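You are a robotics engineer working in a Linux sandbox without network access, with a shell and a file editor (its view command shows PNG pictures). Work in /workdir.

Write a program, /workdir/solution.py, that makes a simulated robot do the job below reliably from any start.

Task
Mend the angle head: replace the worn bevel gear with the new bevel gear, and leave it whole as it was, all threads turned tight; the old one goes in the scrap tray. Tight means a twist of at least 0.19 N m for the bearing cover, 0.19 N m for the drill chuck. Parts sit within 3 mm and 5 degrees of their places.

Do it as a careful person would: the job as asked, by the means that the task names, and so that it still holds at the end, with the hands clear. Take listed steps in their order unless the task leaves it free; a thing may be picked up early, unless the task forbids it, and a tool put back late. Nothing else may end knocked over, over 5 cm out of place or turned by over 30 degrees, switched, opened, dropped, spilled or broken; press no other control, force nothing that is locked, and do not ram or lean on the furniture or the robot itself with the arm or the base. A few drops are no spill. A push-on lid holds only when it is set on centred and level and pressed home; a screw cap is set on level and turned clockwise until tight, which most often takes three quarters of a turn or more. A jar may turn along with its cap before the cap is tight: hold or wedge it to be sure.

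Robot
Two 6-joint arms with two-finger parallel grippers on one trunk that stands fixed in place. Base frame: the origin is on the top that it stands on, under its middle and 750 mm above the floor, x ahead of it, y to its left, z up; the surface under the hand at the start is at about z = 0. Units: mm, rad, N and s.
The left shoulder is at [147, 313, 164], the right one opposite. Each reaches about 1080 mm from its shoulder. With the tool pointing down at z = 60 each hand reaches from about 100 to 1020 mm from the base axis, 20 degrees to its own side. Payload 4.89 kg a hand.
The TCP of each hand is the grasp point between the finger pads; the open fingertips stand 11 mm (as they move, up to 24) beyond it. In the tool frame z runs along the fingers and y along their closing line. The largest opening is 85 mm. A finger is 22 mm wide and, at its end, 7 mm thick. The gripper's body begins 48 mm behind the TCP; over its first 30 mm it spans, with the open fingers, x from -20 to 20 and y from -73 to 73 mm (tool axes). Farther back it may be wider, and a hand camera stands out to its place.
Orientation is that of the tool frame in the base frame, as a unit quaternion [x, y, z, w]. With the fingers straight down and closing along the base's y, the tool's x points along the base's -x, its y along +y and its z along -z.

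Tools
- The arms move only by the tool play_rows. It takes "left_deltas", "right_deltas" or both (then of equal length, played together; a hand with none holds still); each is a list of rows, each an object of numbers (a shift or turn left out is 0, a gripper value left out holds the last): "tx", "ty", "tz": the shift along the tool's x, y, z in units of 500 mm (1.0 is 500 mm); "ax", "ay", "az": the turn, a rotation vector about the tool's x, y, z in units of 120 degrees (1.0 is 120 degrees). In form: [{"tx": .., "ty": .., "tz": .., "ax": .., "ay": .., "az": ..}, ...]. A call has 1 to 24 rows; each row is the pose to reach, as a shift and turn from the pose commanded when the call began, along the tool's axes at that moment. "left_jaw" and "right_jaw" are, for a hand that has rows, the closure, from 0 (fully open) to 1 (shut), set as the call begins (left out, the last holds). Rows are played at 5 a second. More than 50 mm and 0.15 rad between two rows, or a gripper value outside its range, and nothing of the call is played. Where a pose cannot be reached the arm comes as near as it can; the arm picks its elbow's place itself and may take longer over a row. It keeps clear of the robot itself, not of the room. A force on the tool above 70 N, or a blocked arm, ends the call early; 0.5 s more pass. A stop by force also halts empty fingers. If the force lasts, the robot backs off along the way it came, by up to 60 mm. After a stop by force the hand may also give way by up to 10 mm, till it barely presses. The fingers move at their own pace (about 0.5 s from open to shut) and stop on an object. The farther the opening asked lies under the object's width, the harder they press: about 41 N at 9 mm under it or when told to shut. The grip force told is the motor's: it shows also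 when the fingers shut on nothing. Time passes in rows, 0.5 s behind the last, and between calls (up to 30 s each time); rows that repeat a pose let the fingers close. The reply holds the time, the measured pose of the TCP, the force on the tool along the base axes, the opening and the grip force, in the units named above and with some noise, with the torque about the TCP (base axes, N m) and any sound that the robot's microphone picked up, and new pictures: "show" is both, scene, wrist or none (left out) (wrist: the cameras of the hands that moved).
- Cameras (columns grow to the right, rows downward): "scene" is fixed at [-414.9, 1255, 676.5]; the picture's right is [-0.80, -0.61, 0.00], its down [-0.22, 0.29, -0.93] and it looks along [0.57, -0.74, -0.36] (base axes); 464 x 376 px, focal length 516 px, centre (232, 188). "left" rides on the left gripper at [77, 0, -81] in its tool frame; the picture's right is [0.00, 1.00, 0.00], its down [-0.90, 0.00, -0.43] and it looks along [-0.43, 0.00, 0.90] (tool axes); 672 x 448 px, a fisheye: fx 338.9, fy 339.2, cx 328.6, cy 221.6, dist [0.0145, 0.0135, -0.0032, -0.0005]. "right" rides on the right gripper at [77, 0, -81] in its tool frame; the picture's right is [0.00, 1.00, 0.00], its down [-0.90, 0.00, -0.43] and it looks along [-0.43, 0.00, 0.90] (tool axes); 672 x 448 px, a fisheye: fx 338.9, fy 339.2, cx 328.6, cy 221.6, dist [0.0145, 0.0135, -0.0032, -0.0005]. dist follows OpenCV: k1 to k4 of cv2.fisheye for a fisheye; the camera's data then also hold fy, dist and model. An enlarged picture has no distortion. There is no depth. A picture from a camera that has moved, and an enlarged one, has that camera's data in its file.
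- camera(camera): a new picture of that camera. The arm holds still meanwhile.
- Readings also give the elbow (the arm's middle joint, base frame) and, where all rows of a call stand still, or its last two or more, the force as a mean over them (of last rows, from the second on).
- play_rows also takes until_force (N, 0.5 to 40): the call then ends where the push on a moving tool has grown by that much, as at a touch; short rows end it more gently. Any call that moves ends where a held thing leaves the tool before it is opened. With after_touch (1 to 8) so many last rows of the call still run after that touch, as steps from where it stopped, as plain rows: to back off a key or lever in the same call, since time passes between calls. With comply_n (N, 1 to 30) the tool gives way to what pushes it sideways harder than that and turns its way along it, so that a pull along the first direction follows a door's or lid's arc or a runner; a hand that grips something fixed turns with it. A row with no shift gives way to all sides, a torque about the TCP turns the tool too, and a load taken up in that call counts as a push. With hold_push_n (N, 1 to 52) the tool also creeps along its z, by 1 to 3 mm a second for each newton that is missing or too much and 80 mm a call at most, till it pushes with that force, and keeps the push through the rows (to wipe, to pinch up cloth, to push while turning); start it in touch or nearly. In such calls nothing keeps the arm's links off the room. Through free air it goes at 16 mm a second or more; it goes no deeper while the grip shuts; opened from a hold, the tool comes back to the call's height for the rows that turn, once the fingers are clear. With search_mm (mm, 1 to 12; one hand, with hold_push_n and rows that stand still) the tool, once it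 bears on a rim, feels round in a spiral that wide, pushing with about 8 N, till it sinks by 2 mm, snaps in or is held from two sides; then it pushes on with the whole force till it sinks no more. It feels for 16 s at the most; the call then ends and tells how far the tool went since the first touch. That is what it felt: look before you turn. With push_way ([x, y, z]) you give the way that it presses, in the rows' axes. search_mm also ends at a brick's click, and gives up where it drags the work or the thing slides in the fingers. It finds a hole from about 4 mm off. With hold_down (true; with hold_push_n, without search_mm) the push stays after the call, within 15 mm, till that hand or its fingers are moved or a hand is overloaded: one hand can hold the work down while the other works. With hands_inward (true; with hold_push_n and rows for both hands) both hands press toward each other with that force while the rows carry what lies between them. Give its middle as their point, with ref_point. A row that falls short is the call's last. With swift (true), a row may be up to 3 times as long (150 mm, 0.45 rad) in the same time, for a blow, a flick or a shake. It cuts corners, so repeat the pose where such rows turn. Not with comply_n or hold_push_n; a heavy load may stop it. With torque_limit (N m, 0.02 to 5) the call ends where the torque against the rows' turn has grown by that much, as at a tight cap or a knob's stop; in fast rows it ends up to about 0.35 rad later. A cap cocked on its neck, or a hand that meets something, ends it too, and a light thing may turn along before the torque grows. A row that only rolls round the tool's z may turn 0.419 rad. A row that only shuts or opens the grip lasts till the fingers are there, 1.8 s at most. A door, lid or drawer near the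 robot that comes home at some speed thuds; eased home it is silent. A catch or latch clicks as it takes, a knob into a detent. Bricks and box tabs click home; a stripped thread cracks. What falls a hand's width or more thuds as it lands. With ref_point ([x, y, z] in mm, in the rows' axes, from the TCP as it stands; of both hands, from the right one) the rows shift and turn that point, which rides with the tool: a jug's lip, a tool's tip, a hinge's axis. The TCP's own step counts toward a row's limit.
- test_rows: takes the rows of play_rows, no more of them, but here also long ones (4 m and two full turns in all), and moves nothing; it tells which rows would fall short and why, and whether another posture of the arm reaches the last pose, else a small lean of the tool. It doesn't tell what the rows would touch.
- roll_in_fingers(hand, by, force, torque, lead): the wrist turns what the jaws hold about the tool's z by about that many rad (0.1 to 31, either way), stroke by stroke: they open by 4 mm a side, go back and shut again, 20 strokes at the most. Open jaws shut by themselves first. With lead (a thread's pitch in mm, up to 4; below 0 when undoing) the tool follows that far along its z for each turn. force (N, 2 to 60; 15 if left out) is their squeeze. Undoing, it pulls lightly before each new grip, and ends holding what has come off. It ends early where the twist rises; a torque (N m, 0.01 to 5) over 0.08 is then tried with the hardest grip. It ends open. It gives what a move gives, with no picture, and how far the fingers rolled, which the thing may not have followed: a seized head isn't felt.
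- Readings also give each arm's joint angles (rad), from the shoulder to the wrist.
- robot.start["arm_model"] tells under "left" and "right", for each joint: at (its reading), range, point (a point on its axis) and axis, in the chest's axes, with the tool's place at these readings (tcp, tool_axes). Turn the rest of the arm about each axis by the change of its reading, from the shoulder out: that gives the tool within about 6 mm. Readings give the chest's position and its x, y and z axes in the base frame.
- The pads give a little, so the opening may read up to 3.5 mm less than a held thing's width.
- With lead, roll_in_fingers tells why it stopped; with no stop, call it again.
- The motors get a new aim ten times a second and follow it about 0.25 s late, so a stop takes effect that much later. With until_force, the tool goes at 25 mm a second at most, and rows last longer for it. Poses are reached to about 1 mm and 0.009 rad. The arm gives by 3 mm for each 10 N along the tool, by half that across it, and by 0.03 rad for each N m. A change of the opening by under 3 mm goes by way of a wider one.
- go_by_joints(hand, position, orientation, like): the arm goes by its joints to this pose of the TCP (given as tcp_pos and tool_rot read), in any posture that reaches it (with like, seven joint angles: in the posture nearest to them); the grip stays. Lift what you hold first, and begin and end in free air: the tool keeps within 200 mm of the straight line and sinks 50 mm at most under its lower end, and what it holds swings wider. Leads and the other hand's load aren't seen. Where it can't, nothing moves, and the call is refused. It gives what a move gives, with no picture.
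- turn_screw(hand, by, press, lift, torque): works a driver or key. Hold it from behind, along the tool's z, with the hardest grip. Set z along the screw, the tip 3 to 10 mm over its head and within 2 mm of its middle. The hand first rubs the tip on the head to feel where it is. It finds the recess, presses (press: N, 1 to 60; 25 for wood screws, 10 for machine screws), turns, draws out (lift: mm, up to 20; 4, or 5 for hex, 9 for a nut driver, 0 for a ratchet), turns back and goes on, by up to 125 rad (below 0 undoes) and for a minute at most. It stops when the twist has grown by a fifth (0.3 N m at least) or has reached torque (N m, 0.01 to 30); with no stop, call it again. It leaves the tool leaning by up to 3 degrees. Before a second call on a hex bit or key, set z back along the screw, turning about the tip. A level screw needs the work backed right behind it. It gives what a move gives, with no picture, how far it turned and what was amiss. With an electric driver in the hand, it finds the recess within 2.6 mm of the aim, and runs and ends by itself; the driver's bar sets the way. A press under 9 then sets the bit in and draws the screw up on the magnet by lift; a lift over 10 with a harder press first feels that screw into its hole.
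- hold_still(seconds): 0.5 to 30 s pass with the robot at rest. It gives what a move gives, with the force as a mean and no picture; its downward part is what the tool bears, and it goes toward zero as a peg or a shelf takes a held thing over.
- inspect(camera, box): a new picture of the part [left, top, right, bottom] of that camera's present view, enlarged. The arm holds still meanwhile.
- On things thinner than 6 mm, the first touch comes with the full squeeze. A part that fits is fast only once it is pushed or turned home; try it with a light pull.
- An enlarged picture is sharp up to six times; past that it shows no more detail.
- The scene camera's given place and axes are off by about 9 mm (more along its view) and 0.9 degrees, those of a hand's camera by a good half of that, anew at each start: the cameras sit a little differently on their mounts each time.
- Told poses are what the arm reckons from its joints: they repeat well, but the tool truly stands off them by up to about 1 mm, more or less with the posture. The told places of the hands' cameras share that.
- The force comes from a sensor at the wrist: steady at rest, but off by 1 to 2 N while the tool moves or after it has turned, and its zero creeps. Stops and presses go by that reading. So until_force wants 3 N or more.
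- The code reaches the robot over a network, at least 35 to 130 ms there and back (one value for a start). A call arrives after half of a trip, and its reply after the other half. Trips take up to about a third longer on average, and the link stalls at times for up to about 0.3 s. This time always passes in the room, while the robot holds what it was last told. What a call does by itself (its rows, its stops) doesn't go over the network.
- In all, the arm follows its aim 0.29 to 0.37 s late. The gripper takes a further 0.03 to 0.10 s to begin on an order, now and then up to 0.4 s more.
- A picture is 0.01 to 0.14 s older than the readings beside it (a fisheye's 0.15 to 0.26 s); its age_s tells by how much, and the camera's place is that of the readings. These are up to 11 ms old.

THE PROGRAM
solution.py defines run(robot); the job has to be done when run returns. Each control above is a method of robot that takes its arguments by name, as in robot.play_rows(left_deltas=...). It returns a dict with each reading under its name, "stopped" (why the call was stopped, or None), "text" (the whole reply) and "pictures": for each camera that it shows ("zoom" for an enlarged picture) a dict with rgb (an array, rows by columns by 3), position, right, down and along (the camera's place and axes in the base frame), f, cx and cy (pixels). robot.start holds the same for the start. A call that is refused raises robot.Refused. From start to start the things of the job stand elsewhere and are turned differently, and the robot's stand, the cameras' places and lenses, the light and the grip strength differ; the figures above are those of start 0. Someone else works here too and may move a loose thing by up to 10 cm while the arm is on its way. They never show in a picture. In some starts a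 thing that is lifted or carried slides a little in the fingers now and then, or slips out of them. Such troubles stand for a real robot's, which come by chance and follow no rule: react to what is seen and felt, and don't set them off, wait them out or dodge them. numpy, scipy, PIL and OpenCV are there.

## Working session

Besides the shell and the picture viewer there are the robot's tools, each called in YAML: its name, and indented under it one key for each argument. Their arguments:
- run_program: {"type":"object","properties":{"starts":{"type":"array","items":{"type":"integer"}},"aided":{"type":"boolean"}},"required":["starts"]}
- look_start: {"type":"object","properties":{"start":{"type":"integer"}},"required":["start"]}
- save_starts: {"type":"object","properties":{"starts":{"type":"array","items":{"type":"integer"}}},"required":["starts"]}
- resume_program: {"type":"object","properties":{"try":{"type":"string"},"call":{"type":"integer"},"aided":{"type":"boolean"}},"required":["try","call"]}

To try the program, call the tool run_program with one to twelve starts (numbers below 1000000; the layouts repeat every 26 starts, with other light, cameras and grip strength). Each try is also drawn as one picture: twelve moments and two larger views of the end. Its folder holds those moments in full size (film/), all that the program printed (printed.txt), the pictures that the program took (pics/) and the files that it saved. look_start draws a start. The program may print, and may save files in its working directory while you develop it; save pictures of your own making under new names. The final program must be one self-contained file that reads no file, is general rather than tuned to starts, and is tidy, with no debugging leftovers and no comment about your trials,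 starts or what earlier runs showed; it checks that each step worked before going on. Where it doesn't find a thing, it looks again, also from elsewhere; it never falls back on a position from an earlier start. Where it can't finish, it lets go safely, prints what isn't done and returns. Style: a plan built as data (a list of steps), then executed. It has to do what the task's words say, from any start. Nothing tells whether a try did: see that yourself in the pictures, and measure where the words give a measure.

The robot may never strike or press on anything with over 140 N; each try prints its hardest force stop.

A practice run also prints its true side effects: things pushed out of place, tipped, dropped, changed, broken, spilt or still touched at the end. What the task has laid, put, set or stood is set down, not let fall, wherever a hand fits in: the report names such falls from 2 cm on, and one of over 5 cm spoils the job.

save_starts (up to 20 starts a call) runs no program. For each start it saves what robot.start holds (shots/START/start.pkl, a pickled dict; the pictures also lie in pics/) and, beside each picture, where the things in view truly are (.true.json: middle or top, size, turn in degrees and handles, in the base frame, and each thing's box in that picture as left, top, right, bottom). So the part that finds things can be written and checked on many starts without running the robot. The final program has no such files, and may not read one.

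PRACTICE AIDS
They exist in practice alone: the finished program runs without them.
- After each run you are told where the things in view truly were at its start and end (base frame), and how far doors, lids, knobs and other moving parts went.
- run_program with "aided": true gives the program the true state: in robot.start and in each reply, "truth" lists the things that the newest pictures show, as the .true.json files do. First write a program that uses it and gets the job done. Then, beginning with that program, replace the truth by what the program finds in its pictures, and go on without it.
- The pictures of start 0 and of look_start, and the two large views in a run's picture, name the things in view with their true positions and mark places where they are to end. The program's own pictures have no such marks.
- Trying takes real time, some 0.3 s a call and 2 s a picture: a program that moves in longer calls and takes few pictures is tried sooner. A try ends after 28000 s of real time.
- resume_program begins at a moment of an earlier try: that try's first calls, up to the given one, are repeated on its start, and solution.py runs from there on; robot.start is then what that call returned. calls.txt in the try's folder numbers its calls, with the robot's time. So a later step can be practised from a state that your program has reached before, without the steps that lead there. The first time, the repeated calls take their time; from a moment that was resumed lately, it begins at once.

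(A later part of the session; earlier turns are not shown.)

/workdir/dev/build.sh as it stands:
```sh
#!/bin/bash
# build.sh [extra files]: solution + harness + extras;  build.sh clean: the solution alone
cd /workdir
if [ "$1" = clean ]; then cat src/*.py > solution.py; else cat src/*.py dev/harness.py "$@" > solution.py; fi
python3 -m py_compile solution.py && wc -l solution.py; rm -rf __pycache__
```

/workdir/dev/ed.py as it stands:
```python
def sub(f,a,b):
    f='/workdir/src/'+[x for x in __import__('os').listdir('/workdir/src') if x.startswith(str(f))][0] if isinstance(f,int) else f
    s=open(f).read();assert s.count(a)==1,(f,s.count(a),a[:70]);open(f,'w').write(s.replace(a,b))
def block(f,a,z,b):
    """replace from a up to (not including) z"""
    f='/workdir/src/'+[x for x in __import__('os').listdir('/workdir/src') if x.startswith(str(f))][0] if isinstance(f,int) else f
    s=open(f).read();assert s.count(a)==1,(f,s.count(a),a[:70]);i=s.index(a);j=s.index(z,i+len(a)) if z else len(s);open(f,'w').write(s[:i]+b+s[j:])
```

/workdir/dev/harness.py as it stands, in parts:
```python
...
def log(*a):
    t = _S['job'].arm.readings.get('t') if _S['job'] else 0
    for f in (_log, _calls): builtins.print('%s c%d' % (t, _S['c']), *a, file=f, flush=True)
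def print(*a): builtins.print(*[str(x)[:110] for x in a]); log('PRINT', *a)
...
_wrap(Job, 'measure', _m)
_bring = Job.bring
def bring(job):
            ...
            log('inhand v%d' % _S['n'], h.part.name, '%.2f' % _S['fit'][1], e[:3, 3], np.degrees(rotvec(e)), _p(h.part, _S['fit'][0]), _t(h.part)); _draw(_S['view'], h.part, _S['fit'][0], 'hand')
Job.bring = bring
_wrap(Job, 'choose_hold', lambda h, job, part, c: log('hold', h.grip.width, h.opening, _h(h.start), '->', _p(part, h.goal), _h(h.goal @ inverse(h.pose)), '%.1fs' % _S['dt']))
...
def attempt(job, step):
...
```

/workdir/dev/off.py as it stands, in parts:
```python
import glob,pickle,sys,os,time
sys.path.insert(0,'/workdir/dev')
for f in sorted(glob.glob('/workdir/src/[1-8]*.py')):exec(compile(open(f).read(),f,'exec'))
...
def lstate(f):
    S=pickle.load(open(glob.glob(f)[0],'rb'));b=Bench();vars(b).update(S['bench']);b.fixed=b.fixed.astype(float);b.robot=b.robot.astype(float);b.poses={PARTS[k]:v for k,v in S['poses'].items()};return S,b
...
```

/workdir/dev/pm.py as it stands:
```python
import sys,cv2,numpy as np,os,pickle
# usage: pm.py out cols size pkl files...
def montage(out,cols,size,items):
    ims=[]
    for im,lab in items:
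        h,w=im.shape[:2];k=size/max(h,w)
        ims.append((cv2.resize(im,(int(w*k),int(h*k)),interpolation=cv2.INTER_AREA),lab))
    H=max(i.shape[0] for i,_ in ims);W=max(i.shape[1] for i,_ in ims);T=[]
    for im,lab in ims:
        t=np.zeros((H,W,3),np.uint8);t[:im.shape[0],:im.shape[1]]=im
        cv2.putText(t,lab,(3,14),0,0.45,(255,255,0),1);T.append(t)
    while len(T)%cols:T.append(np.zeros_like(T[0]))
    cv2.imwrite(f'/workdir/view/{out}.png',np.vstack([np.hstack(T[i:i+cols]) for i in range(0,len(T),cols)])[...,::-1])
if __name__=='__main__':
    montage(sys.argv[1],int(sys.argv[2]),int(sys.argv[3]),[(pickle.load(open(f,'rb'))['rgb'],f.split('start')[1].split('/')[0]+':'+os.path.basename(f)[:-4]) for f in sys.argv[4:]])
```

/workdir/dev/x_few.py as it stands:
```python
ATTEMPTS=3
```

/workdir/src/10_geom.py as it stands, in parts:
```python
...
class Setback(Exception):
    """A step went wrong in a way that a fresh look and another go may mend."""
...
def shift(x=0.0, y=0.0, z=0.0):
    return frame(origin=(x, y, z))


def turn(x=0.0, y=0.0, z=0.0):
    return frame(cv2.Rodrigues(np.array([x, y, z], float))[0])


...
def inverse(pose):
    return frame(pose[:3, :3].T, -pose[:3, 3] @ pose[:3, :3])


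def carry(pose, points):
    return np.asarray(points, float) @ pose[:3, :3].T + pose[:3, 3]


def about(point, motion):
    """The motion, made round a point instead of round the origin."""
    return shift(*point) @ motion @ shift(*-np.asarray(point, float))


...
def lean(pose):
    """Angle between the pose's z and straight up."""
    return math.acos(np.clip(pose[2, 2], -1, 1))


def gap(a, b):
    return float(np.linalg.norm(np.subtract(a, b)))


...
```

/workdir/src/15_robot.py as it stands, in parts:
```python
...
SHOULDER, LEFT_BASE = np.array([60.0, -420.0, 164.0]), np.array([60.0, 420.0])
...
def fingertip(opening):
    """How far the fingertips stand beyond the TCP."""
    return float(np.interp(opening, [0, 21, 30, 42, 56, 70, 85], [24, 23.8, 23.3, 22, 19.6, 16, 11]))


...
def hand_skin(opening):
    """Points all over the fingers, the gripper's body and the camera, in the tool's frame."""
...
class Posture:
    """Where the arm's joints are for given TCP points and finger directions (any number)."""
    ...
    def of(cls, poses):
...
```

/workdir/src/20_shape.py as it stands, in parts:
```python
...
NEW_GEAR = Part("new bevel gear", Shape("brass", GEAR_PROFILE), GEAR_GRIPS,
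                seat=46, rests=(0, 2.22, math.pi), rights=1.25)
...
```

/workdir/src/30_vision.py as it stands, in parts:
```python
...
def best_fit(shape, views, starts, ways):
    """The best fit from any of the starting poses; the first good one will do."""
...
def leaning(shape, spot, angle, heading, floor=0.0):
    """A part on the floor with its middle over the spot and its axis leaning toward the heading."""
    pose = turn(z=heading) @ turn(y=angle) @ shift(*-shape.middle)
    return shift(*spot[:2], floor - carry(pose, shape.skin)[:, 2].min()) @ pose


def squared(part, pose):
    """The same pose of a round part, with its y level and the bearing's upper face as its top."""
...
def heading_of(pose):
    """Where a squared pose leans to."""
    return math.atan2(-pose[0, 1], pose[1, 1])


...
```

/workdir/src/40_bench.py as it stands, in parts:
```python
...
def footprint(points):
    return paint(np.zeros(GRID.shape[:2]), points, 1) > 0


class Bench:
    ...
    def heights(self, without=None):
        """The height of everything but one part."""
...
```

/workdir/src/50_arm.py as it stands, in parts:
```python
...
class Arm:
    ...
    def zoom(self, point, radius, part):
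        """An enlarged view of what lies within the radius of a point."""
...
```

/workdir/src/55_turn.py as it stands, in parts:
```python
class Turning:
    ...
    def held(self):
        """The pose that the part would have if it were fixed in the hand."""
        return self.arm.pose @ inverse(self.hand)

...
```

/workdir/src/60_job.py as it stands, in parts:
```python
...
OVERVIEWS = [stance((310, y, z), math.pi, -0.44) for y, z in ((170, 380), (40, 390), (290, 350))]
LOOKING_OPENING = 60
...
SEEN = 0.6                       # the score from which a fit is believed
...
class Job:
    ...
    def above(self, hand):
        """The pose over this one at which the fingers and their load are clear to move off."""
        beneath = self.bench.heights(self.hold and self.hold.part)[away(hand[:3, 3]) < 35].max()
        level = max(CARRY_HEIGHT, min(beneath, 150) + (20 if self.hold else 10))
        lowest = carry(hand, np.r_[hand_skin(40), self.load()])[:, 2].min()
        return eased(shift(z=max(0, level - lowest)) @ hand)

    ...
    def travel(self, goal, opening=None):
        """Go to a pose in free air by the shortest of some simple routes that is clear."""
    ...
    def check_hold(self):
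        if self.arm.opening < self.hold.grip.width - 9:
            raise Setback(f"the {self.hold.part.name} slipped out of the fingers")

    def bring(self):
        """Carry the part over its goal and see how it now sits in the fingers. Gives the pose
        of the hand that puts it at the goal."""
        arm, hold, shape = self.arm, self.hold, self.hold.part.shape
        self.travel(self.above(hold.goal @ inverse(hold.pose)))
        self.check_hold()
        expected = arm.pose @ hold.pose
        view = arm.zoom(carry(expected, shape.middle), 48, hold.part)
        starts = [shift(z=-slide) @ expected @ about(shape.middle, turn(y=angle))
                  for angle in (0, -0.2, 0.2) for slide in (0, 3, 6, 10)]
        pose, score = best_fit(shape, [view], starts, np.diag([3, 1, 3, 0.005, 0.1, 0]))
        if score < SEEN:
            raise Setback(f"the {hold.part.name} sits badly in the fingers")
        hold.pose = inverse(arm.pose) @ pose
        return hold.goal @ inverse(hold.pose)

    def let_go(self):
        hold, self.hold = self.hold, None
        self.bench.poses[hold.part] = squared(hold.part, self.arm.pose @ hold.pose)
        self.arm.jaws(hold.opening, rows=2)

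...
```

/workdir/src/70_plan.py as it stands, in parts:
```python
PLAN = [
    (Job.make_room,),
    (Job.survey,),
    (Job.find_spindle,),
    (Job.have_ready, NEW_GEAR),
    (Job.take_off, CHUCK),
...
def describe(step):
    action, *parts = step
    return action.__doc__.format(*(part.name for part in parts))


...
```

```bash
cd /workdir; for d in runs/01[56]_*; do echo "${d##*start} $(grep -h calib $d/log.txt | cut -d' ' -f4- | cut -c1-105) | $(grep -hE 'measure v|PRINT|TEST' $d/log.txt | sed 's/.*gear far//' | cut -c1-120 | tr '\n' ';')"; done
```

```text
260 [-3.8 -0.9 -3. ] [-0.  -0.  -0.2] axis [221.8 459.1  89. ] guess [225. 459.] 0.71 TRUE [222.0, 460.0, 116 |  True loc 0.95 [215.5 323.   11.5] ln0 hd0 TRUE [216.0, 325.0, 12.0] ln0 0.1s;
261 [-1.3 -0.8 -3.8] [ 0.2  0.4 -0.2] axis [221.4 359.8  89. ] guess [231. 351.] 0.72 TRUE [222.0, 360.0, 116 |  True loc 0.92 [234.5 196.3  11.5] ln0 hd0 TRUE [235.0, 197.0, 12.0] ln0 0.1s;
262 [ 6.7 -3.   5.3] [-0.3 -0.1  0. ] axis [222.2 459.3  89. ] guess [225. 453.] 0.72 TRUE [222.0, 460.0, 116 |  True loc 0.94 [263.9 290.1  11.5] ln0 hd0 TRUE [264.0, 291.0, 12.0] ln0 0.1s;
263 [-2.1 -3.3 -1.3] [-0.4  0.3 -0.2] axis [222.  459.1  89. ] guess [225. 453.] 0.79 TRUE [222.0, 460.0, 116 |  True loc 0.96 [212.9 277.9  11.5] ln0 hd0 TRUE [213.0, 279.0, 12.0] ln0 0.1s;
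264 [-3.3 -0.3  3.4] [-0.4 -0.1 -0.1] axis [222.6 460.1  89. ] guess [222. 462.] 0.68 TRUE [222.0, 460.0, 116 |  True loc 0.95 [239.9 189.9  11.5] ln0 hd0 TRUE [239.0, 190.0, 12.0] ln0 0.1s;
266 [-0.4  2.6 -1.2] [-0.2 -0.3 -0.5] axis [222.7 459.5  89. ] guess [222. 459.] 0.71 TRUE [222.0, 460.0, 116 |  True loc 0.98 [157.7 178.9  11.5] ln0 hd0 TRUE [156.0, 180.0, 12.0] ln0 0.1s;
267 [ 3.5 -1.3  2.2] [ 0.5 -0.5 -0.3] axis [222.7 360.   89. ] guess [234. 357.] 0.71 TRUE [222.0, 360.0, 116 |  True loc 0.92 [221.7 196.1  11.5] ln0 hd0 TRUE [221.0, 196.0, 12.0] ln0 0.1s;
268 [ -4.9   1.7 -14. ] [-0.4  0.2  0.2] axis [222.  458.8  89. ] guess [222. 447.] 0.74 TRUE [222.0, 460.0,  |  True loc 0.94 [207.7 134.1  11.5] ln0 hd0 TRUE [207.0, 136.0, 12.0] ln0 0.1s;
269 [ 2.7 -3.5 -5.8] [-0.   0.1 -0.6] axis [223.  459.9  89. ] guess [231. 447.] 0.77 TRUE [222.0, 460.0, 116 |  True loc 0.98 [259.1 361.4  11.5] ln0 hd0 TRUE [259.0, 362.0, 12.0] ln0 0.1s;
270 [ 5.8 -0.  -6.2] [ 0.1  0.3 -0.5] axis [221.8 359.5  89. ] guess [231. 348.] 0.74 TRUE [222.0, 360.0, 116 |  True loc 0.95 [191.4 203.1  11.5] ln0 hd0 TRUE [192.0, 204.0, 12.0] ln0 0.1s;
271 [-3.4 -2.4  8.2] [ 0.4  0.3 -0.5] axis [222.4 459.4  89. ] guess [231. 459.] 0.71 TRUE [222.0, 460.0, 116 |  True loc 1.00 [360.9 312.4  11.5] ln0 hd0 TRUE [360.0, 312.0, 12.0] ln0 0.1s;
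274 [ 1.2 -5.4 -9. ] [ 0.1  0.1 -0.9] axis [222.5 509.6  89. ] guess [237. 495.] 0.76 TRUE [222.0, 510.0, 116 |  True loc 0.98 [203.9 314.3  11.5] ln0 hd0 TRUE [203.0, 316.0, 12.0] ln0 0.1s;
272 [-0.8  2.2 -2.4] [-0.3 -0.  -0.1] axis [221.8 459.9  89. ] guess [222. 453.] 0.72 TRUE [222.0, 460.0, 116 |  True loc 0.96 [260.6 249.2  11.5] ln0 hd0 TRUE [261.0, 250.0, 12.0] ln0 0.1s;
273 [-1.1 -1.9 -1.8] [ 0.1 -0.2 -0.5] axis [222.8 360.1  89. ] guess [231. 354.] 0.69 TRUE [222.0, 360.0, 116 |  True loc 0.99 [198.   88.8  11.5] ln0 hd0 TRUE [197.0, 89.0, 12.0] ln0 0.1s;
276 [ 1.6 -0.6  2.4] [-0.1  0.1  0. ] axis [222.8 459.9  89. ] guess [228. 456.] 0.74 TRUE [222.0, 460.0, 116 |  True loc 0.94 [288.  338.5  11.5] ln0 hd0 TRUE [288.0, 339.0, 12.0] ln0 0.1s;
277 [ 0.9  5.3 -3.8] [-0.1  0.2  0. ] axis [222.7 459.7  89. ] guess [219. 450.] 0.71 TRUE [222.0, 460.0, 116 |  True loc 0.99 [193.7 353.6  11.5] ln0 hd0 TRUE [194.0, 355.0, 12.0] ln0 0.1s;
278 [-3.5  5.4 -0.1] [ 0.1 -0.1  0.3] axis [222.2 458.9  89. ] guess [219. 456.] 0.72 TRUE [222.0, 460.0, 116 |  True loc 0.98 [183.8 282.1  11.5] ln0 hd0 TRUE [184.0, 284.0, 12.0] ln0 0.1s;
279 [-2.4 -2.4  6.5] [-0.1 -0.3  0.1] axis [221.6 359.2  89. ] guess [228. 363.] 0.69 TRUE [222.0, 360.0, 116 |  True loc 0.94 [266.9 206.6  11.5] ln0 hd0 TRUE [268.0, 207.0, 12.0] ln0 0.1s;
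280 [ 2.6 -2.5  1.8] [0.  0.5 0.1] axis [222.4 360.4  89. ] guess [231. 348.] 0.70 TRUE [222.0, 360.0, 116.0] |  True loc 0.96 [213.5  41.   11.5] ln0 hd0 TRUE [213.0, 41.0, 12.0] ln0 0.1s;
282 [-3.7  7.1 -8.5] [ 0.6  0.2 -0.4] axis [221.8 359.   89. ] guess [225. 351.] 0.72 TRUE [222.0, 360.0, 116 |  True loc 1.00 [133.6  10.9  11.5] ln0 hd0 TRUE [132.0, 12.0, 12.0] ln0 0.1s;
284 [-2.8  5.6  7.3] [ 0.4  0.2 -0.5] axis [221.8 360.6  89. ] guess [225. 360.] 0.68 TRUE [222.0, 360.0, 116 |  True loc 0.96 [153.6 240.9  11.5] ln0 hd0 TRUE [154.0, 241.0, 12.0] ln0 0.1s;
285 [-3.2  3.8 -6.1] [0.2 0.4 0. ] axis [222. 460.  89.] guess [225. 450.] 0.70 TRUE [222.0, 460.0, 116.0] ln |  True loc 0.94 [288.  290.2  11.5] ln0 hd0 TRUE [287.0, 290.0, 12.0] ln0 0.1s;
```

```bash
cd /workdir; cat > dev/fake.py <<'E'
"""planner test with a kinematic stand-in: fake.py droprate seeds [layouts]"""
import sys; sys.path.insert(0,'/workdir/dev')
import off
from off import *
import collections
STATES={}
for f in sorted(glob.glob('/workdir/runs/01[456]_*/state03_*.pkl')):STATES[int(f.split('start')[1].split('/')[0])%26]=f
def gear_of(f):
    import re
    l=[l for l in open(os.path.dirname(f)+'/log.txt') if 'new bevel gear far' in l][0]
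    return eval(re.search(r'TRUE (\[.*?\])',l)[1])
class FArm(Arm):
    def __init__(s,job,S):s.job=job;s.aim=S['aim'];s.w=60.;s.held=None;s.n=0;s.rowcount=0;s.camera=S['camera'];s.mount=S['mount'];s.lens=S['lens']
    pose=property(lambda s:s.aim);opening=property(lambda s:s.w)
    def allows(s,poses):
        for p in poses:
            pts=carry(p,hand_skin(round(s.w)));d=np.linalg.norm(pts[:,:2]-LEFT_BASE,axis=1)
            if (d[pts[:,2]<230]<83).any():return False
        return True
    def trust_readings(s,x):pass
    def play(s,poses,opening=None,**o):
        j=s.job;W=j.world;s.n+=1;s.rowcount+=len(poses)
        assert len(poses)<=24
        if opening is not None:
            if s.held and opening>s.w:
                j.settle(s.held[0]);s.held=None
            if not s.held:
                was=s.w;s.w=opening
                for p,T in W.items():
                    for g in p.grips:
                        q=carry(inverse(s.aim)@T,(0,0,g.height))
                        if opening<g.width<was and abs(q[0])<13 and abs(q[1])<6 and fingertip(g.width)-30<q[2]<fingertip(g.width)+2.5 and not s.held and (j.want is p):s.held=p,inverse(s.aim)@T;s.w=g.width
        for p in poses:
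            assert gap(p[:3,3],s.aim[:3,3])<50.01
            if not Posture.of(p).stretch<816 or abs(Posture.of(p).roll)>3.1:raise Setback('FAKE fell short')
            if s.held:
                part,rel=s.held;T=p@rel;c=carry(T,part.shape.middle)
                floor=part.seat+part.thread if gap(T[:2,3],j.bench.axis)<3 else j.bench.floor(c)
                low=carry(T,part.shape.skin)[:,2].min()
                if low<floor-.3 and p[2,3]<s.aim[2,3]:
                    s.aim=shift(z=floor-low)@p;W[part]=s.aim@rel
                    if 'until_force' not in o:j.events.append('CRASH '+part.name)
                    return True
                W[part]=T
                if gap(p[:3,3],s.aim[:3,3])>1 and j.rng.random()<j.drop*gap(p[:3,3],s.aim[:3,3])/300 and j.drops<2:
                    j.drops+=1;j.fall(part);s.held=None;s.w-=12;s.aim=p;raise Setback('slip')
            s.aim=p
            pts=carry(p,hand_skin(round(s.w)))
            if s.held:pts=np.r_[pts,carry(W[s.held[0]],s.held[0].shape.skin)]
            for q,T in W.items():
                if q is not j.want and not(s.held and q is s.held[0]) and gap(T[:2,3],j.bench.axis)>3:
                    l=carry(inverse(T),pts)
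                    if ((np.hypot(l[:,0],l[:,1])<q.shape.radius*.8)&(l[:,2]>0)&(l[:,2]<q.shape.height*.8)).any():j.events.append('HIT '+q.name)
            if (pts[:,2]<-.5).any():j.events.append('HIT table')
        return False
class FT:
    def __init__(s,j,part,t):s.j,s.part,s.t=j,part,t
    def undo(s):s.j.world[s.part]=shift(*s.j.bench.axis,s.part.seat+s.part.thread);s.j.notes.append('%s stroke %.1f tilt %.1f'%(s.part.name[-5:],s.t.stroke,math.pi-lean(s.t.hand)))
    def do_up(s):s.j.world[s.part]=shift(*s.j.bench.axis,s.part.seat);return .3
class FJob(Job):
    def __init__(s,lay,seed,drop):
        S,b=lstate(STATES[lay]);A=off.Arm;off.Arm=lambda r:FArm(s,S);Job.__init__(s,None);off.Arm=A
        b.fixed=np.where(b.fixed>400,240,b.fixed);s.bench=b
        s.rng=np.random.default_rng(seed*100+lay);s.drop=drop;s.drops=0;s.events=[];s.notes=[];s.want=None
        s.world=dict(b.poses);s.world[NEW_GEAR]=shift(*gear_of(STATES[lay])[:2]);b.find_tray=lambda v:True
    def settle(s,part):
        T=squared(part,s.world[part]);c=carry(T,part.shape.middle)
        if gap(T[:2,3],s.bench.axis)<3:return
        a=0 if lean(T)<part.rights+.01 else min(part.rests[1:],key=lambda a:abs(a-lean(T)))
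        s.world[part]=leaning(part.shape,c,a,heading_of(T),s.bench.floor(c))
    def fall(s,part):
        b=s.bench;T=s.world[part]
        if gap(T[:2,3],b.axis)<3 and T[2,3]<100:s.world[part]=shift(*b.axis,part.seat+part.thread);return
        H=b.heights(part)
        for k in range(999):
            c=T[:2,3]+s.rng.normal(0,15+k,2);a=s.rng.choice(part.rests);P=leaning(part.shape,c,a,s.rng.uniform(0,7),b.floor(c));sk=carry(P,part.shape.skin)
            if (H[footprint(sk)]==b.floor(c)).all():break
        s.world[part]=P;s.notes.append('FELL %s %s ln%.1f hd%.1f fl%d'%(part.name,c.round(),a,heading_of(P),b.floor(c)))
    def look_round(s,overview=OVERVIEWS[0]):
        if gap(s.arm.aim,overview)>5:s.travel(overview,LOOKING_OPENING)
    def measure(s,part,guess,far=False):
        if gap(guess[:2,3],s.world[part][:2,3])>70:return False
        s.bench.poses[part]=squared(part,s.world[part]);return True
    def find(s,part):s.look_round();s.bench.poses[part]=squared(part,s.world[part]);s.want=part
    def see_in_hand(s):pass
    def turning(s,part):s.want=part;return FT(s,part,Job.turning(s,part))
    def let_go(s):
        Job.let_go(s)
        if VERB:print('   let go',s.want.name,carry(s.world[s.want],s.want.shape.middle),'ln%.1f hd%.1f'%(lean(s.world[s.want]),heading_of(s.world[s.want])),'tilt %.2f'%(math.pi-lean(s.arm.aim)))
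VERB=os.environ.get('V')
def one(lay,seed,drop):
    j=FJob(lay,seed,drop);t=time.time()
    off.print=lambda *a:(j.notes.append(' '.join(a).split(': ')[-1][:60]) if 'Setback' in a[0] and not a[0].endswith('slip') else None,VERB and print(*a))
    ok=True
    for k,step in enumerate(PLAN):
        if k>=3 and not attempt(j,step):ok=False;break
    return ok,'L%d s%d %s calls %d %.0fs %s %s'%(lay,seed,'ok' if ok else 'FAIL '+describe(step),j.arm.n,time.time()-t,dict(collections.Counter(j.events)) or '','; '.join('%s%s'%(n,' x%d'%c if c>1 else '') for n,c in collections.Counter(j.notes).items() if drop==0 or 'stroke' not in n)),j
if __name__=='__main__':
    drop=float(sys.argv[1]);n=good=0
    for seed in eval(sys.argv[2]):
        for lay in (eval(sys.argv[3]) if len(sys.argv)>3 else sorted(STATES)):
            ok,txt,j=one(lay,seed,drop);n+=1;good+=ok
            if not(ok and os.environ.get('Q') and not j.events):print(txt,flush=True)
    print(good,'of',n)
E
cat > /tmp/e.py <<'E'
import sys; sys.path.insert(0,'/workdir/dev')
from ed import *
block(60,"    def bring(self):","    def let_go",'''    def see_in_hand(self):
        """See how the part now sits in the fingers: it may have slid or swung."""
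        arm, hold, shape = self.arm, self.hold, self.hold.part.shape
        self.check_hold()
        expected = arm.pose @ hold.pose
        view = arm.zoom(carry(expected, shape.middle), 48, hold.part)
        starts = [shift(z=-slide) @ expected @ about(shape.middle, turn(y=angle))
                  for angle in (0, -0.2, 0.2) for slide in (0, 3, 6, 10)]
        pose, score = best_fit(shape, [view], starts, np.diag([3, 1, 3, 0.005, 0.1, 0]))
        if score < SEEN:
            raise Setback(f"the {hold.part.name} sits badly in the fingers")
        hold.pose = inverse(arm.pose) @ pose

    def bring(self):
        """Carry the part over its goal. Gives the pose of the hand that puts it there."""
        hold = self.hold
        self.travel(self.above(hold.goal @ inverse(hold.pose)))
        self.see_in_hand()
        return hold.goal @ inverse(hold.pose)

''')
sub('/workdir/dev/harness.py',"_bring = Job.bring","_bring = Job.see_in_hand")
sub('/workdir/dev/harness.py',"Job.bring = bring","Job.see_in_hand = bring")
E
python3 /tmp/e.py; export OMP_NUM_THREADS=1 OPENBLAS_NUM_THREADS=1; (python3 dev/fake.py 0 [0] "range(0,13)" > /tmp/f1 2>&1 & python3 dev/fake.py 0 [0] "range(13,26)" > /tmp/f2 2>&1; wait); cat /tmp/f1 /tmp/f2
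```

```text
L0 s0 ok calls 130 5s  chuck stroke 3.0 tilt 0.0; cover stroke 3.0 tilt 0.0
L1 s0 ok calls 128 4s  chuck stroke 3.4 tilt 0.0; cover stroke 3.4 tilt 0.0
L2 s0 ok calls 129 5s  chuck stroke 3.0 tilt 0.0; cover stroke 3.0 tilt 0.0
L3 s0 ok calls 129 5s  chuck stroke 3.0 tilt 0.0; cover stroke 3.0 tilt 0.0
L4 s0 ok calls 129 5s  chuck stroke 3.0 tilt 0.0; cover stroke 3.0 tilt 0.0
L5 s0 ok calls 129 5s  chuck stroke 3.3 tilt 0.0; cover stroke 3.3 tilt 0.0
L6 s0 ok calls 128 6s  chuck stroke 3.0 tilt 0.0; cover stroke 3.0 tilt 0.0
L7 s0 ok calls 128 5s  chuck stroke 3.3 tilt 0.0; cover stroke 3.3 tilt 0.0
L8 s0 ok calls 129 5s  chuck stroke 3.0 tilt 0.0; cover stroke 3.0 tilt 0.0
L9 s0 ok calls 128 5s  chuck stroke 3.0 tilt 0.0; cover stroke 3.0 tilt 0.0
L10 s0 ok calls 128 5s  chuck stroke 3.4 tilt 0.0; cover stroke 3.4 tilt 0.0
L11 s0 ok calls 129 6s  chuck stroke 3.0 tilt 0.0; cover stroke 3.0 tilt 0.0
L12 s0 ok calls 129 6s  chuck stroke 3.0 tilt 0.0; cover stroke 3.0 tilt 0.0
13 of 13
L13 s0 ok calls 131 5s  chuck stroke 3.3 tilt 0.0; cover stroke 3.3 tilt 0.0
L14 s0 ok calls 130 5s  chuck stroke 1.1 tilt 0.3; cover stroke 1.2 tilt 0.3
L15 s0 ok calls 129 5s  chuck stroke 3.0 tilt 0.0; cover stroke 3.0 tilt 0.0
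L16 s0 ok calls 128 5s  chuck stroke 3.0 tilt 0.0; cover stroke 3.0 tilt 0.0
L17 s0 ok calls 130 5s  chuck stroke 3.0 tilt 0.0; cover stroke 3.0 tilt 0.0
L18 s0 ok calls 129 5s  chuck stroke 3.0 tilt 0.0; cover stroke 3.0 tilt 0.0
L19 s0 ok calls 128 5s  chuck stroke 3.4 tilt 0.0; cover stroke 3.4 tilt 0.0
L20 s0 ok calls 128 5s  chuck stroke 3.3 tilt 0.0; cover stroke 3.3 tilt 0.0
L21 s0 ok calls 128 5s  chuck stroke 3.4 tilt 0.0; cover stroke 3.4 tilt 0.0
L22 s0 ok calls 131 5s  chuck stroke 3.4 tilt 0.0; cover stroke 3.4 tilt 0.0
L23 s0 ok calls 130 5s  chuck stroke 3.0 tilt 0.0; cover stroke 3.0 tilt 0.0
L24 s0 ok calls 130 5s  chuck stroke 3.4 tilt 0.0; cover stroke 3.4 tilt 0.0
L25 s0 ok calls 129 6s  chuck stroke 3.0 tilt 0.0; cover stroke 3.0 tilt 0.0
13 of 13
```

```bash
cd /workdir; dev/build.sh dev/x_few.py; export OMP_NUM_THREADS=1 OPENBLAS_NUM_THREADS=1; nohup nice python3 dev/fake.py 0.1 "[1,2,3]" > /tmp/f1 2>&1 &
```

```text
1487 solution.py
```

run_program:
  starts: [260,261,262,264,266,268,271,272,274,15,282,283]
  aided: true

```text
start 260: the program ran to its end; ended at 603 s after 402 calls; force stops 0; side effects: none; picture: runs/017_start260/film.png
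truly, at the start (base frame, mm): new bevel gear middle [216.0, 325.0, 12.0], turned 1.0 degrees; bearing cover middle [222.0, 460.0, 66.0], turned -90.0 degrees; drill chuck middle [222.0, 460.0, 116.0], turned -90.0 degrees; head scrap top [222.0, 70.0, 4.0], turned -92.0 degrees; leaflet middle [465.0, 379.0, 133.0], turned -94.0 degrees
truly, at the end (base frame, mm): new bevel gear middle [222.0, 460.0, 58.0], turned 13.0 degrees; bearing cover middle [222.0, 460.0, 66.0], turned -70.0 degrees; drill chuck middle [222.0, 460.0, 116.0], turned -73.0 degrees; worn bevel gear middle [222.0, 54.0, 16.0], turned -105.0 degrees; head scrap top [222.0, 70.0, 4.0], turned -92.0 degrees; leaflet middle [465.0, 379.0, 133.0], turned -94.0 degrees; scrap tray middle [222.0, 70.0, 14.0], turned -92.0 degrees
The bearing cover is tight at 0.37 N m.
The drill chuck is tight at 0.35 N m.
Done: the new gear is in, the head is closed tight and the worn gear is in the tray.

start 261: the program ran to its end; ended at 567 s after 390 calls; force stops 0; side effects: none; picture: runs/017_start261/film.png
truly, at the start (base frame, mm): new bevel gear middle [235.0, 197.0, 12.0], turned -127.0 degrees; bearing cover middle [222.0, 360.0, 66.0], turned -90.0 degrees; drill chuck middle [222.0, 360.0, 116.0], turned -90.0 degrees; head scrap top [222.0, -30.0, 4.0], turned -92.0 degrees; scrap tray middle [222.0, -30.0, 14.0], turned -92.0 degrees
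truly, at the end (base frame, mm): new bevel gear middle [222.0, 360.0, 58.0], turned -115.0 degrees; bearing cover middle [222.0, 360.0, 66.0], turned 14.0 degrees; drill chuck middle [222.0, 360.0, 116.0], turned 60.0 degrees; worn bevel gear middle [221.0, -48.0, 16.0], turned -96.0 degrees; head scrap top [222.0, -30.0, 4.0], turned -92.0 degrees; scrap tray middle [222.0, -30.0, 14.0], turned -92.0 degrees; leaflet middle [469.0, 468.0, 133.0], turned -74.0 degrees
The bearing cover is tight at 0.34 N m.
The drill chuck is tight at 0.34 N m.
Done: the new gear is in, the head is closed tight and the worn gear is in the tray.

start 262: the program ran to its end; ended at 622 s after 414 calls; force stops 0; side effects: none; picture: runs/017_start262/film.png
truly, at the start (base frame, mm): new bevel gear middle [264.0, 291.0, 12.0], turned 176.0 degrees; bearing cover middle [222.0, 460.0, 66.0], turned -90.0 degrees; drill chuck middle [222.0, 460.0, 116.0], turned -90.0 degrees; head scrap top [144.0, 135.0, 4.0], turned -98.0 degrees; leaflet middle [536.0, 453.0, 133.0], turned -84.0 degrees
truly, at the end (base frame, mm): new bevel gear middle [222.0, 460.0, 58.0], turned -177.0 degrees; bearing cover middle [222.0, 460.0, 66.0], turned -89.0 degrees; drill chuck middle [222.0, 460.0, 116.0], turned -60.0 degrees; worn bevel gear middle [141.0, 113.0, 16.0], turned -66.0 degrees; head scrap top [144.0, 135.0, 4.0], turned -98.0 degrees; scrap tray middle [144.0, 135.0, 14.0], turned -98.0 degrees
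The bearing cover is tight at 0.31 N m.
The drill chuck is tight at 0.29 N m.
Done: the new gear is in, the head is closed tight and the worn gear is in the tray.

start 264: the program ran to its end; ended at 677 s after 448 calls; force stops 0; side effects: none; picture: runs/017_start264/film.png
truly, at the start (base frame, mm): new bevel gear middle [239.0, 190.0, 12.0], turned 90.0 degrees; bearing cover middle [222.0, 460.0, 66.0], turned -90.0 degrees; drill chuck middle [222.0, 460.0, 116.0], turned -90.0 degrees; head scrap top [111.0, 259.0, 4.0], turned 93.0 degrees
truly, at the end (base frame, mm): new bevel gear middle [222.0, 460.0, 58.0], turned 107.0 degrees; bearing cover middle [222.0, 460.0, 66.0], turned 2.0 degrees; drill chuck middle [222.0, 460.0, 116.0], turned -60.0 degrees; worn bevel gear middle [109.0, 268.0, 16.0], turned -58.0 degrees; head scrap top [111.0, 259.0, 4.0], turned 93.0 degrees; leaflet middle [533.0, 379.0, 133.0], turned -104.0 degrees; scrap tray middle [111.0, 259.0, 14.0], turned 93.0 degrees
Setback in 'put the bearing cover on the spindle': the fingers didn't close on the bearing cover
The bearing cover is tight at 0.32 N m.
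The drill chuck is tight at 0.30 N m.
Done: the new gear is in, the head is closed tight and the worn gear is in the tray.

start 266: the program ran to its end; ended at 670 s after 434 calls; force stops 0; side effects: none; picture: runs/017_start266/film.png
truly, at the start (base frame, mm): new bevel gear middle [156.0, 180.0, 12.0], turned 46.0 degrees; bearing cover middle [222.0, 460.0, 66.0], turned -90.0 degrees; drill chuck middle [222.0, 460.0, 116.0], turned -90.0 degrees; head scrap top [288.0, 289.0, 4.0], turned -173.0 degrees; leaflet middle [547.0, 419.0, 133.0], turned -105.0 degrees
truly, at the end (base frame, mm): new bevel gear middle [222.0, 460.0, 58.0], turned 47.0 degrees; bearing cover middle [222.0, 460.0, 66.0], turned -50.0 degrees; drill chuck middle [222.0, 460.0, 116.0], turned -59.0 degrees; worn bevel gear middle [287.0, 288.0, 16.0], turned -105.0 degrees; head scrap top [288.0, 289.0, 4.0], turned -173.0 degrees; scrap tray middle [288.0, 289.0, 14.0], turned -173.0 degrees
The bearing cover is tight at 0.31 N m.
The drill chuck is tight at 0.27 N m.
Done: the new gear is in, the head is closed tight and the worn gear is in the tray.

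start 268: the program ran to its end; ended at 633 s after 404 calls; force stops 0; side effects: none; picture: runs/017_start268/film.png
truly, at the start (base frame, mm): new bevel gear middle [207.0, 136.0, 12.0], turned -110.0 degrees; bearing cover middle [222.0, 460.0, 66.0], turned -90.0 degrees; drill chuck middle [222.0, 460.0, 116.0], turned -90.0 degrees; head scrap top [262.0, 315.0, 4.0], turned 59.0 degrees
truly, at the end (base frame, mm): new bevel gear middle [222.0, 460.0, 58.0], turned -97.0 degrees; bearing cover middle [222.0, 460.0, 66.0], turned -68.0 degrees; drill chuck middle [222.0, 460.0, 116.0], turned -59.0 degrees; worn bevel gear middle [255.0, 303.0, 16.0], turned -105.0 degrees; head scrap top [262.0, 315.0, 4.0], turned 59.0 degrees; scrap tray middle [262.0, 315.0, 14.0], turned 59.0 degrees; leaflet middle [546.0, 377.0, 133.0], turned -76.0 degrees
The bearing cover is tight at 0.32 N m.
The drill chuck is tight at 0.39 N m.
Done: the new gear is in, the head is closed tight and the worn gear is in the tray.

start 271: the program ran to its end; ended at 646 s after 458 calls; force stops 0; side effects: none; picture: runs/017_start271/film.png
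truly, at the start (base frame, mm): new bevel gear middle [360.0, 312.0, 12.0], turned -177.0 degrees; bearing cover middle [222.0, 460.0, 66.0], turned -90.0 degrees; drill chuck middle [222.0, 460.0, 116.0], turned -90.0 degrees; head scrap top [166.0, 102.0, 4.0], turned -90.0 degrees; leaflet middle [509.0, 428.0, 133.0], turned -93.0 degrees
truly, at the end (base frame, mm): new bevel gear middle [222.0, 460.0, 58.0], turned -149.0 degrees; bearing cover middle [222.0, 460.0, 66.0], turned -59.0 degrees; drill chuck middle [222.0, 460.0, 116.0], turned -65.0 degrees; worn bevel gear middle [165.0, 78.0, 16.0], turned -75.0 degrees; head scrap top [166.0, 102.0, 4.0], turned -90.0 degrees; scrap tray middle [166.0, 102.0, 14.0], turned -90.0 degrees; leaflet middle [509.0, 428.0, 133.0], turned -93.0 degrees
Setback in 'put the new bevel gear on the spindle': the new bevel gear needs a better hold
Setback while getting clear: stopped in row 2 (right hand): the held thing left the tool; the commanded pose i
Setback in 'put the bearing cover on the spindle': the bearing cover doesn't sit in its place
The bearing cover is tight at 0.31 N m.
The drill chuck is tight at 0.27 N m.
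Done: the new gear is in, the head is closed tight and the worn gear is in the tray.

start 272: the program ran to its end; ended at 592 s after 396 calls; force stops 0; side effects: none; picture: runs/017_start272/film.png
truly, at the start (base frame, mm): new bevel gear middle [261.0, 250.0, 12.0], turned 3.0 degrees; bearing cover middle [222.0, 460.0, 66.0], turned -90.0 degrees; drill chuck middle [222.0, 460.0, 116.0], turned -90.0 degrees; leaflet middle [480.0, 494.0, 133.0], turned -80.0 degrees
truly, at the end (base frame, mm): new bevel gear middle [222.0, 460.0, 58.0], turned 19.0 degrees; bearing cover middle [222.0, 460.0, 66.0], turned -70.0 degrees; drill chuck middle [222.0, 460.0, 116.0], turned 113.0 degrees; worn bevel gear middle [84.0, 191.0, 16.0], turned -90.0 degrees; head scrap top [100.0, 202.0, 4.0], turned 21.0 degrees; scrap tray middle [100.0, 202.0, 14.0], turned 21.0 degrees
The bearing cover is tight at 0.32 N m.
The drill chuck is tight at 0.29 N m.
Done: the new gear is in, the head is closed tight and the worn gear is in the tray.

start 274: the program did not end by itself; ended at 282 s after 158 calls; force stops 0; side effects: none; picture: runs/017_start274/film.png
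truly, at the start (base frame, mm): new bevel gear middle [203.0, 316.0, 12.0], turned -1.0 degrees; bearing cover middle [222.0, 510.0, 66.0], turned -90.0 degrees; drill chuck middle [222.0, 510.0, 116.0], turned -90.0 degrees; head scrap top [286.0, 216.0, 4.0], turned 8.0 degrees; leaflet middle [470.0, 629.0, 133.0], turned -94.0 degrees
truly, at the end (base frame, mm): new bevel gear middle [203.0, 316.0, 12.0], turned -1.0 degrees; ball bearing middle [222.0, 510.0, 75.0], turned -90.0 degrees; bearing cover middle [222.0, 510.0, 66.0], turned -90.0 degrees; drill chuck middle [354.0, 809.0, 19.0], turned 36.0 degrees; head scrap top [286.0, 216.0, 4.0], turned 8.0 degrees; scrap tray middle [286.0, 216.0, 14.0], turned 8.0 degrees
Setback in 'take the drill chuck off and stand it aside': stopped in row 3 (right hand): the held thing left t

start 15: the program ran to its end; ended at 581 s after 403 calls; force stops 0; side effects: none; picture: runs/017_start15/film.png
truly, at the start (base frame, mm): new bevel gear middle [263.0, 362.0, 12.0], turned -150.0 degrees; bearing cover middle [222.0, 460.0, 66.0], turned -90.0 degrees; drill chuck middle [222.0, 460.0, 116.0], turned -90.0 degrees; head scrap top [100.0, 281.0, 4.0], turned -82.0 degrees; wiring chart middle [511.0, -460.0, 163.0], turned -90.0 degrees
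truly, at the end (base frame, mm): new bevel gear middle [222.0, 460.0, 58.0], turned -147.0 degrees; bearing cover middle [222.0, 460.0, 66.0], turned -30.0 degrees; drill chuck middle [222.0, 460.0, 116.0], turned -73.0 degrees; worn bevel gear middle [97.0, 282.0, 16.0], turned -66.0 degrees; head scrap top [100.0, 281.0, 4.0], turned -82.0 degrees; leaflet middle [454.0, 435.0, 133.0], turned -87.0 degrees; scrap tray middle [100.0, 281.0, 14.0], turned -82.0 degrees
The bearing cover is tight at 0.29 N m.
The drill chuck is tight at 0.33 N m.
Done: the new gear is in, the head is closed tight and the worn gear is in the tray.

start 282: the program ran to its end; ended at 730 s after 454 calls; force stops 0; side effects: none; picture: runs/017_start282/film.png
truly, at the start (base frame, mm): new bevel gear middle [132.0, 12.0, 12.0], turned 164.0 degrees; bearing cover middle [222.0, 360.0, 66.0], turned -90.0 degrees; drill chuck middle [222.0, 360.0, 116.0], turned -90.0 degrees; head scrap top [189.0, 184.0, 4.0], turned 6.0 degrees; leaflet middle [497.0, 411.0, 133.0], turned -93.0 degrees
truly, at the end (base frame, mm): new bevel gear middle [222.0, 360.0, 58.0], turned 75.0 degrees; bearing cover middle [222.0, 360.0, 66.0], turned 35.0 degrees; drill chuck middle [222.0, 360.0, 116.0], turned 60.0 degrees; worn bevel gear middle [192.0, 179.0, 16.0], turned -105.0 degrees; head scrap top [189.0, 184.0, 4.0], turned 6.0 degrees; scrap tray middle [189.0, 184.0, 14.0], turned 6.0 degrees; leaflet middle [497.0, 411.0, 133.0], turned -93.0 degrees
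The bearing cover is tight at 0.32 N m.
The drill chuck is tight at 0.36 N m.
Done: the new gear is in, the head is closed tight and the worn gear is in the tray.

start 283: the program ran to its end; ended at 584 s after 395 calls; force stops 0; side effects: none; picture: runs/017_start283/film.png
truly, at the start (base frame, mm): new bevel gear middle [244.0, 574.0, 12.0], turned 117.0 degrees; bearing cover middle [222.0, 460.0, 66.0], turned -90.0 degrees; drill chuck middle [222.0, 460.0, 116.0], turned -90.0 degrees; head scrap top [222.0, 70.0, 4.0], turned -92.0 degrees; leaflet middle [540.0, 489.0, 133.0], turned -96.0 degrees; scrap tray middle [222.0, 70.0, 14.0], turned -92.0 degrees
truly, at the end (base frame, mm): new bevel gear middle [222.0, 460.0, 58.0], turned 176.0 degrees; bearing cover middle [222.0, 460.0, 66.0], turned -67.0 degrees; drill chuck middle [222.0, 460.0, 116.0], turned -62.0 degrees; worn bevel gear middle [223.0, 53.0, 16.0], turned -105.0 degrees; head scrap top [222.0, 70.0, 4.0], turned -92.0 degrees; scrap tray middle [222.0, 70.0, 14.0], turned -92.0 degrees
The bearing cover is tight at 0.30 N m.
The drill chuck is tight at 0.38 N m.
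Done: the new gear is in, the head is closed tight and the worn gear is in the tray.
```

```bash
cd /workdir; tail -12 runs/017_start274/log.txt | cut -c1-220; tail -5 runs/017_start274/printed.txt | cut -c1-300; grep -n "held thing left" -B12 -A6 runs/017_start274/moves.txt | cut -c1-200 | head -30; tail -3 runs/017_start274/calls.txt | cut -c1-200; dmesg 2>/dev/null | tail -3
```

```text
30.7 c25 STEP find the new bevel gear
34.5 c29 measure v9 new bevel gear far True loc 0.99 [204.4 313.5  11.5] ln0 hd0 TRUE [203.0, 316.0, 12.0] ln0 0.1s
34.5 c29 STEP take the drill chuck off and stand it aside
247.1 c130 undone [222.2 510. ] h 92.9 range -1.99 -0.89 rate 0.14 TRUE [222.0, 510.0, 120.0] ln0
254.3 c136 measure v11 drill chuck far True fit 0.98 [221.9 510.  118.7] ln0 hd122 TRUE [222.0, 510.0, 120.0] ln0 0.1s
254.3 c136 hold 37 55 [221.4 507.1 127.5] hd-1.83 tl0.26 -> [258.  384.   27.4] ln0 hd0 [256.5 381.4  36.1] hd-2.09 tl0.26 0.2s
258.3 c139 measure v12 drill chuck  True fit 0.92 [221.9 510.1 121.7] ln1 hd172 TRUE [222.0, 510.0, 120.0] ln0 0.1s
258.3 c139 hold 37 55 [221.4 507.1 130.5] hd-1.83 tl0.26 -> [258.  384.   27.4] ln0 hd0 [256.5 381.4  36.1] hd-2.09 tl0.26 0.2s
272.4 c150 PRINT Setback in 'take the drill chuck off and stand it aside': stopped in row 3 (right hand): the held thing left the tool; the commanded pose is now the measured one
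278.8 c156 measure v14 drill chuck far False loc 0.20 [203.8 492.1  26.8] ln90 hd103 TRUE [354.0, 809.0, 19.0] ln90 1.1s
278.8 c157 measure v15 drill chuck far False loc 0.21 [239.1 483.8  26.8] ln90 hd119 TRUE [354.0, 809.0, 19.0] ln90 1.2s
278.8 c158 measure v16 drill chuck far True loc 0.64 [294.9 535.1  26.8] ln90 hd1 TRUE [354.0, 809.0, 19.0] ln90 1.2s
Setback in 'take the drill chuck off and stand it aside': stopped in row 3 (right hand): the held thing left t
144-258.3 c138 13 [220.4 506.9 179.8] hd-1.83 tl0.28 F [0.8, 0.6, -0.9] T [-0.03, 0.06, 0.01] w 54.7 0.1 
145-258.3 c139 measure v12 drill chuck  True fit 0.92 [221.9 510.1 121.7] ln1 hd172 TRUE [222.0, 510.0, 120.0] ln0 0.1s
146-258.3 c139 hold 37 55 [221.4 507.1 130.5] hd-1.83 tl0.26 -> [258.  384.   27.4] ln0 hd0 [256.5 381.4  36.1] hd-2.09 tl0.26 0.2s
147-259.6 c140 1 [221.2 507.7 183.7] hd-1.83 tl0.28 F [0.3, 0.0, -0.6] T [0.03, 0.01, 0.0] w 54.7 0.0 
148-262.7 c141 12 [221.6 507.5 130.6] hd-1.83 tl0.26 F [0.3, 0.2, 0.7] T [-0.05, 0.04, 0.02] w 54.7 0.0 
149-263.8 c142 2 [221.6 507.5 130.7] hd-1.83 tl0.26 F [0.2, 0.3, 0.5] T [-0.06, 0.03, 0.03] w 54.7 0.0 
150-264.9 c143 2 [221.7 507.5 130.6] hd-1.83 tl0.26 F [-0.1, -0.1, 0.2] T [0.0, -0.01, 0.01] w 54.7 0.1 
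151-266.0 c144 2 [220.5 507.2 130.8] hd-1.83 tl0.26 F [0.1, 0.1, 0.2] T [-0.02, 0.02, 0.03] w 54.7 0.1 
152-267.2 c145 2 [221.6 507.7 130.4] hd-1.83 tl0.26 F [0.0, 0.3, 0.3] T [-0.05, 0.0, 0.01] w 54.7 0.1 
153-268.4 c146 1 [221.8 507.6 130.6] hd-1.83 tl0.26 F [0.5, -0.5, 1.2] T [0.01, 0.03, 0.01] w 36.7 40.5 
154-270.3 c147 6 [221.5 507.6 142.4] hd-1.83 tl0.26 F [-0.1, -0.6, -2.0] T [0.09, -0.01, 0.0] w 36.7 40.4 
155-271.2 c148 1 [221.2 506.3 156.8] hd-1.83 tl0.26 F [0.0, -0.3, -0.4] T [0.05, 0.0, -0.01] w 37.1 1.8 
156:272.4 c150 5 [222.3 476.5 143. ] hd-1.87 tl0.24 F [-4.6, -51.1, -17.1] T [-1.13, 0.14, 0.14] w 24.8 0.1 stopped in row 3 (right hand): the held thing left the tool; the commanded pose is now the
157:272.4 c150 PRINT Setback in 'take the drill chuck off and stand it aside': stopped in row 3 (right hand): the held thing left the tool; the commanded pose is now the measured one
158-273.9 c151 2 [221.1 491.3 156.7] hd-1.86 tl0.28 F [0.0, -0.2, -0.5] T [0.06, -0.01, 0.01] w 55.1 0.1 
159-275.2 c152 3 [220.6 489.3 198.7] hd-1.86 tl0.28 F [-0.6, 0.1, -0.2] T [0.0, -0.07, -0.04] w 55.1 0.0 
160-278.8 c154 13 [304.9 173.3 381.4] hd-3.13 tl0.43 F [0.7, 1.1, -2.2] T [-0.13, 0.18, 0.14] w 59.8 0.1 
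161-278.8 c156 measure v14 drill chuck far False loc 0.20 [203.8 492.1  26.8] ln90 hd103 TRUE [354.0, 809.0, 19.0] ln90 1.1s
162-278.8 c157 measure v15 drill chuck far False loc 0.21 [239.1 483.8  26.8] ln90 hd119 TRUE [354.0, 809.0, 19.0] ln90 1.2s
163-278.8 c158 measure v16 drill chuck far True loc 0.64 [294.9 535.1  26.8] ln90 hd1 TRUE [354.0, 809.0, 19.0] ln90 1.2s
156 279.1 s inspect
157 280.2 s inspect
158 281.5 s inspect
```

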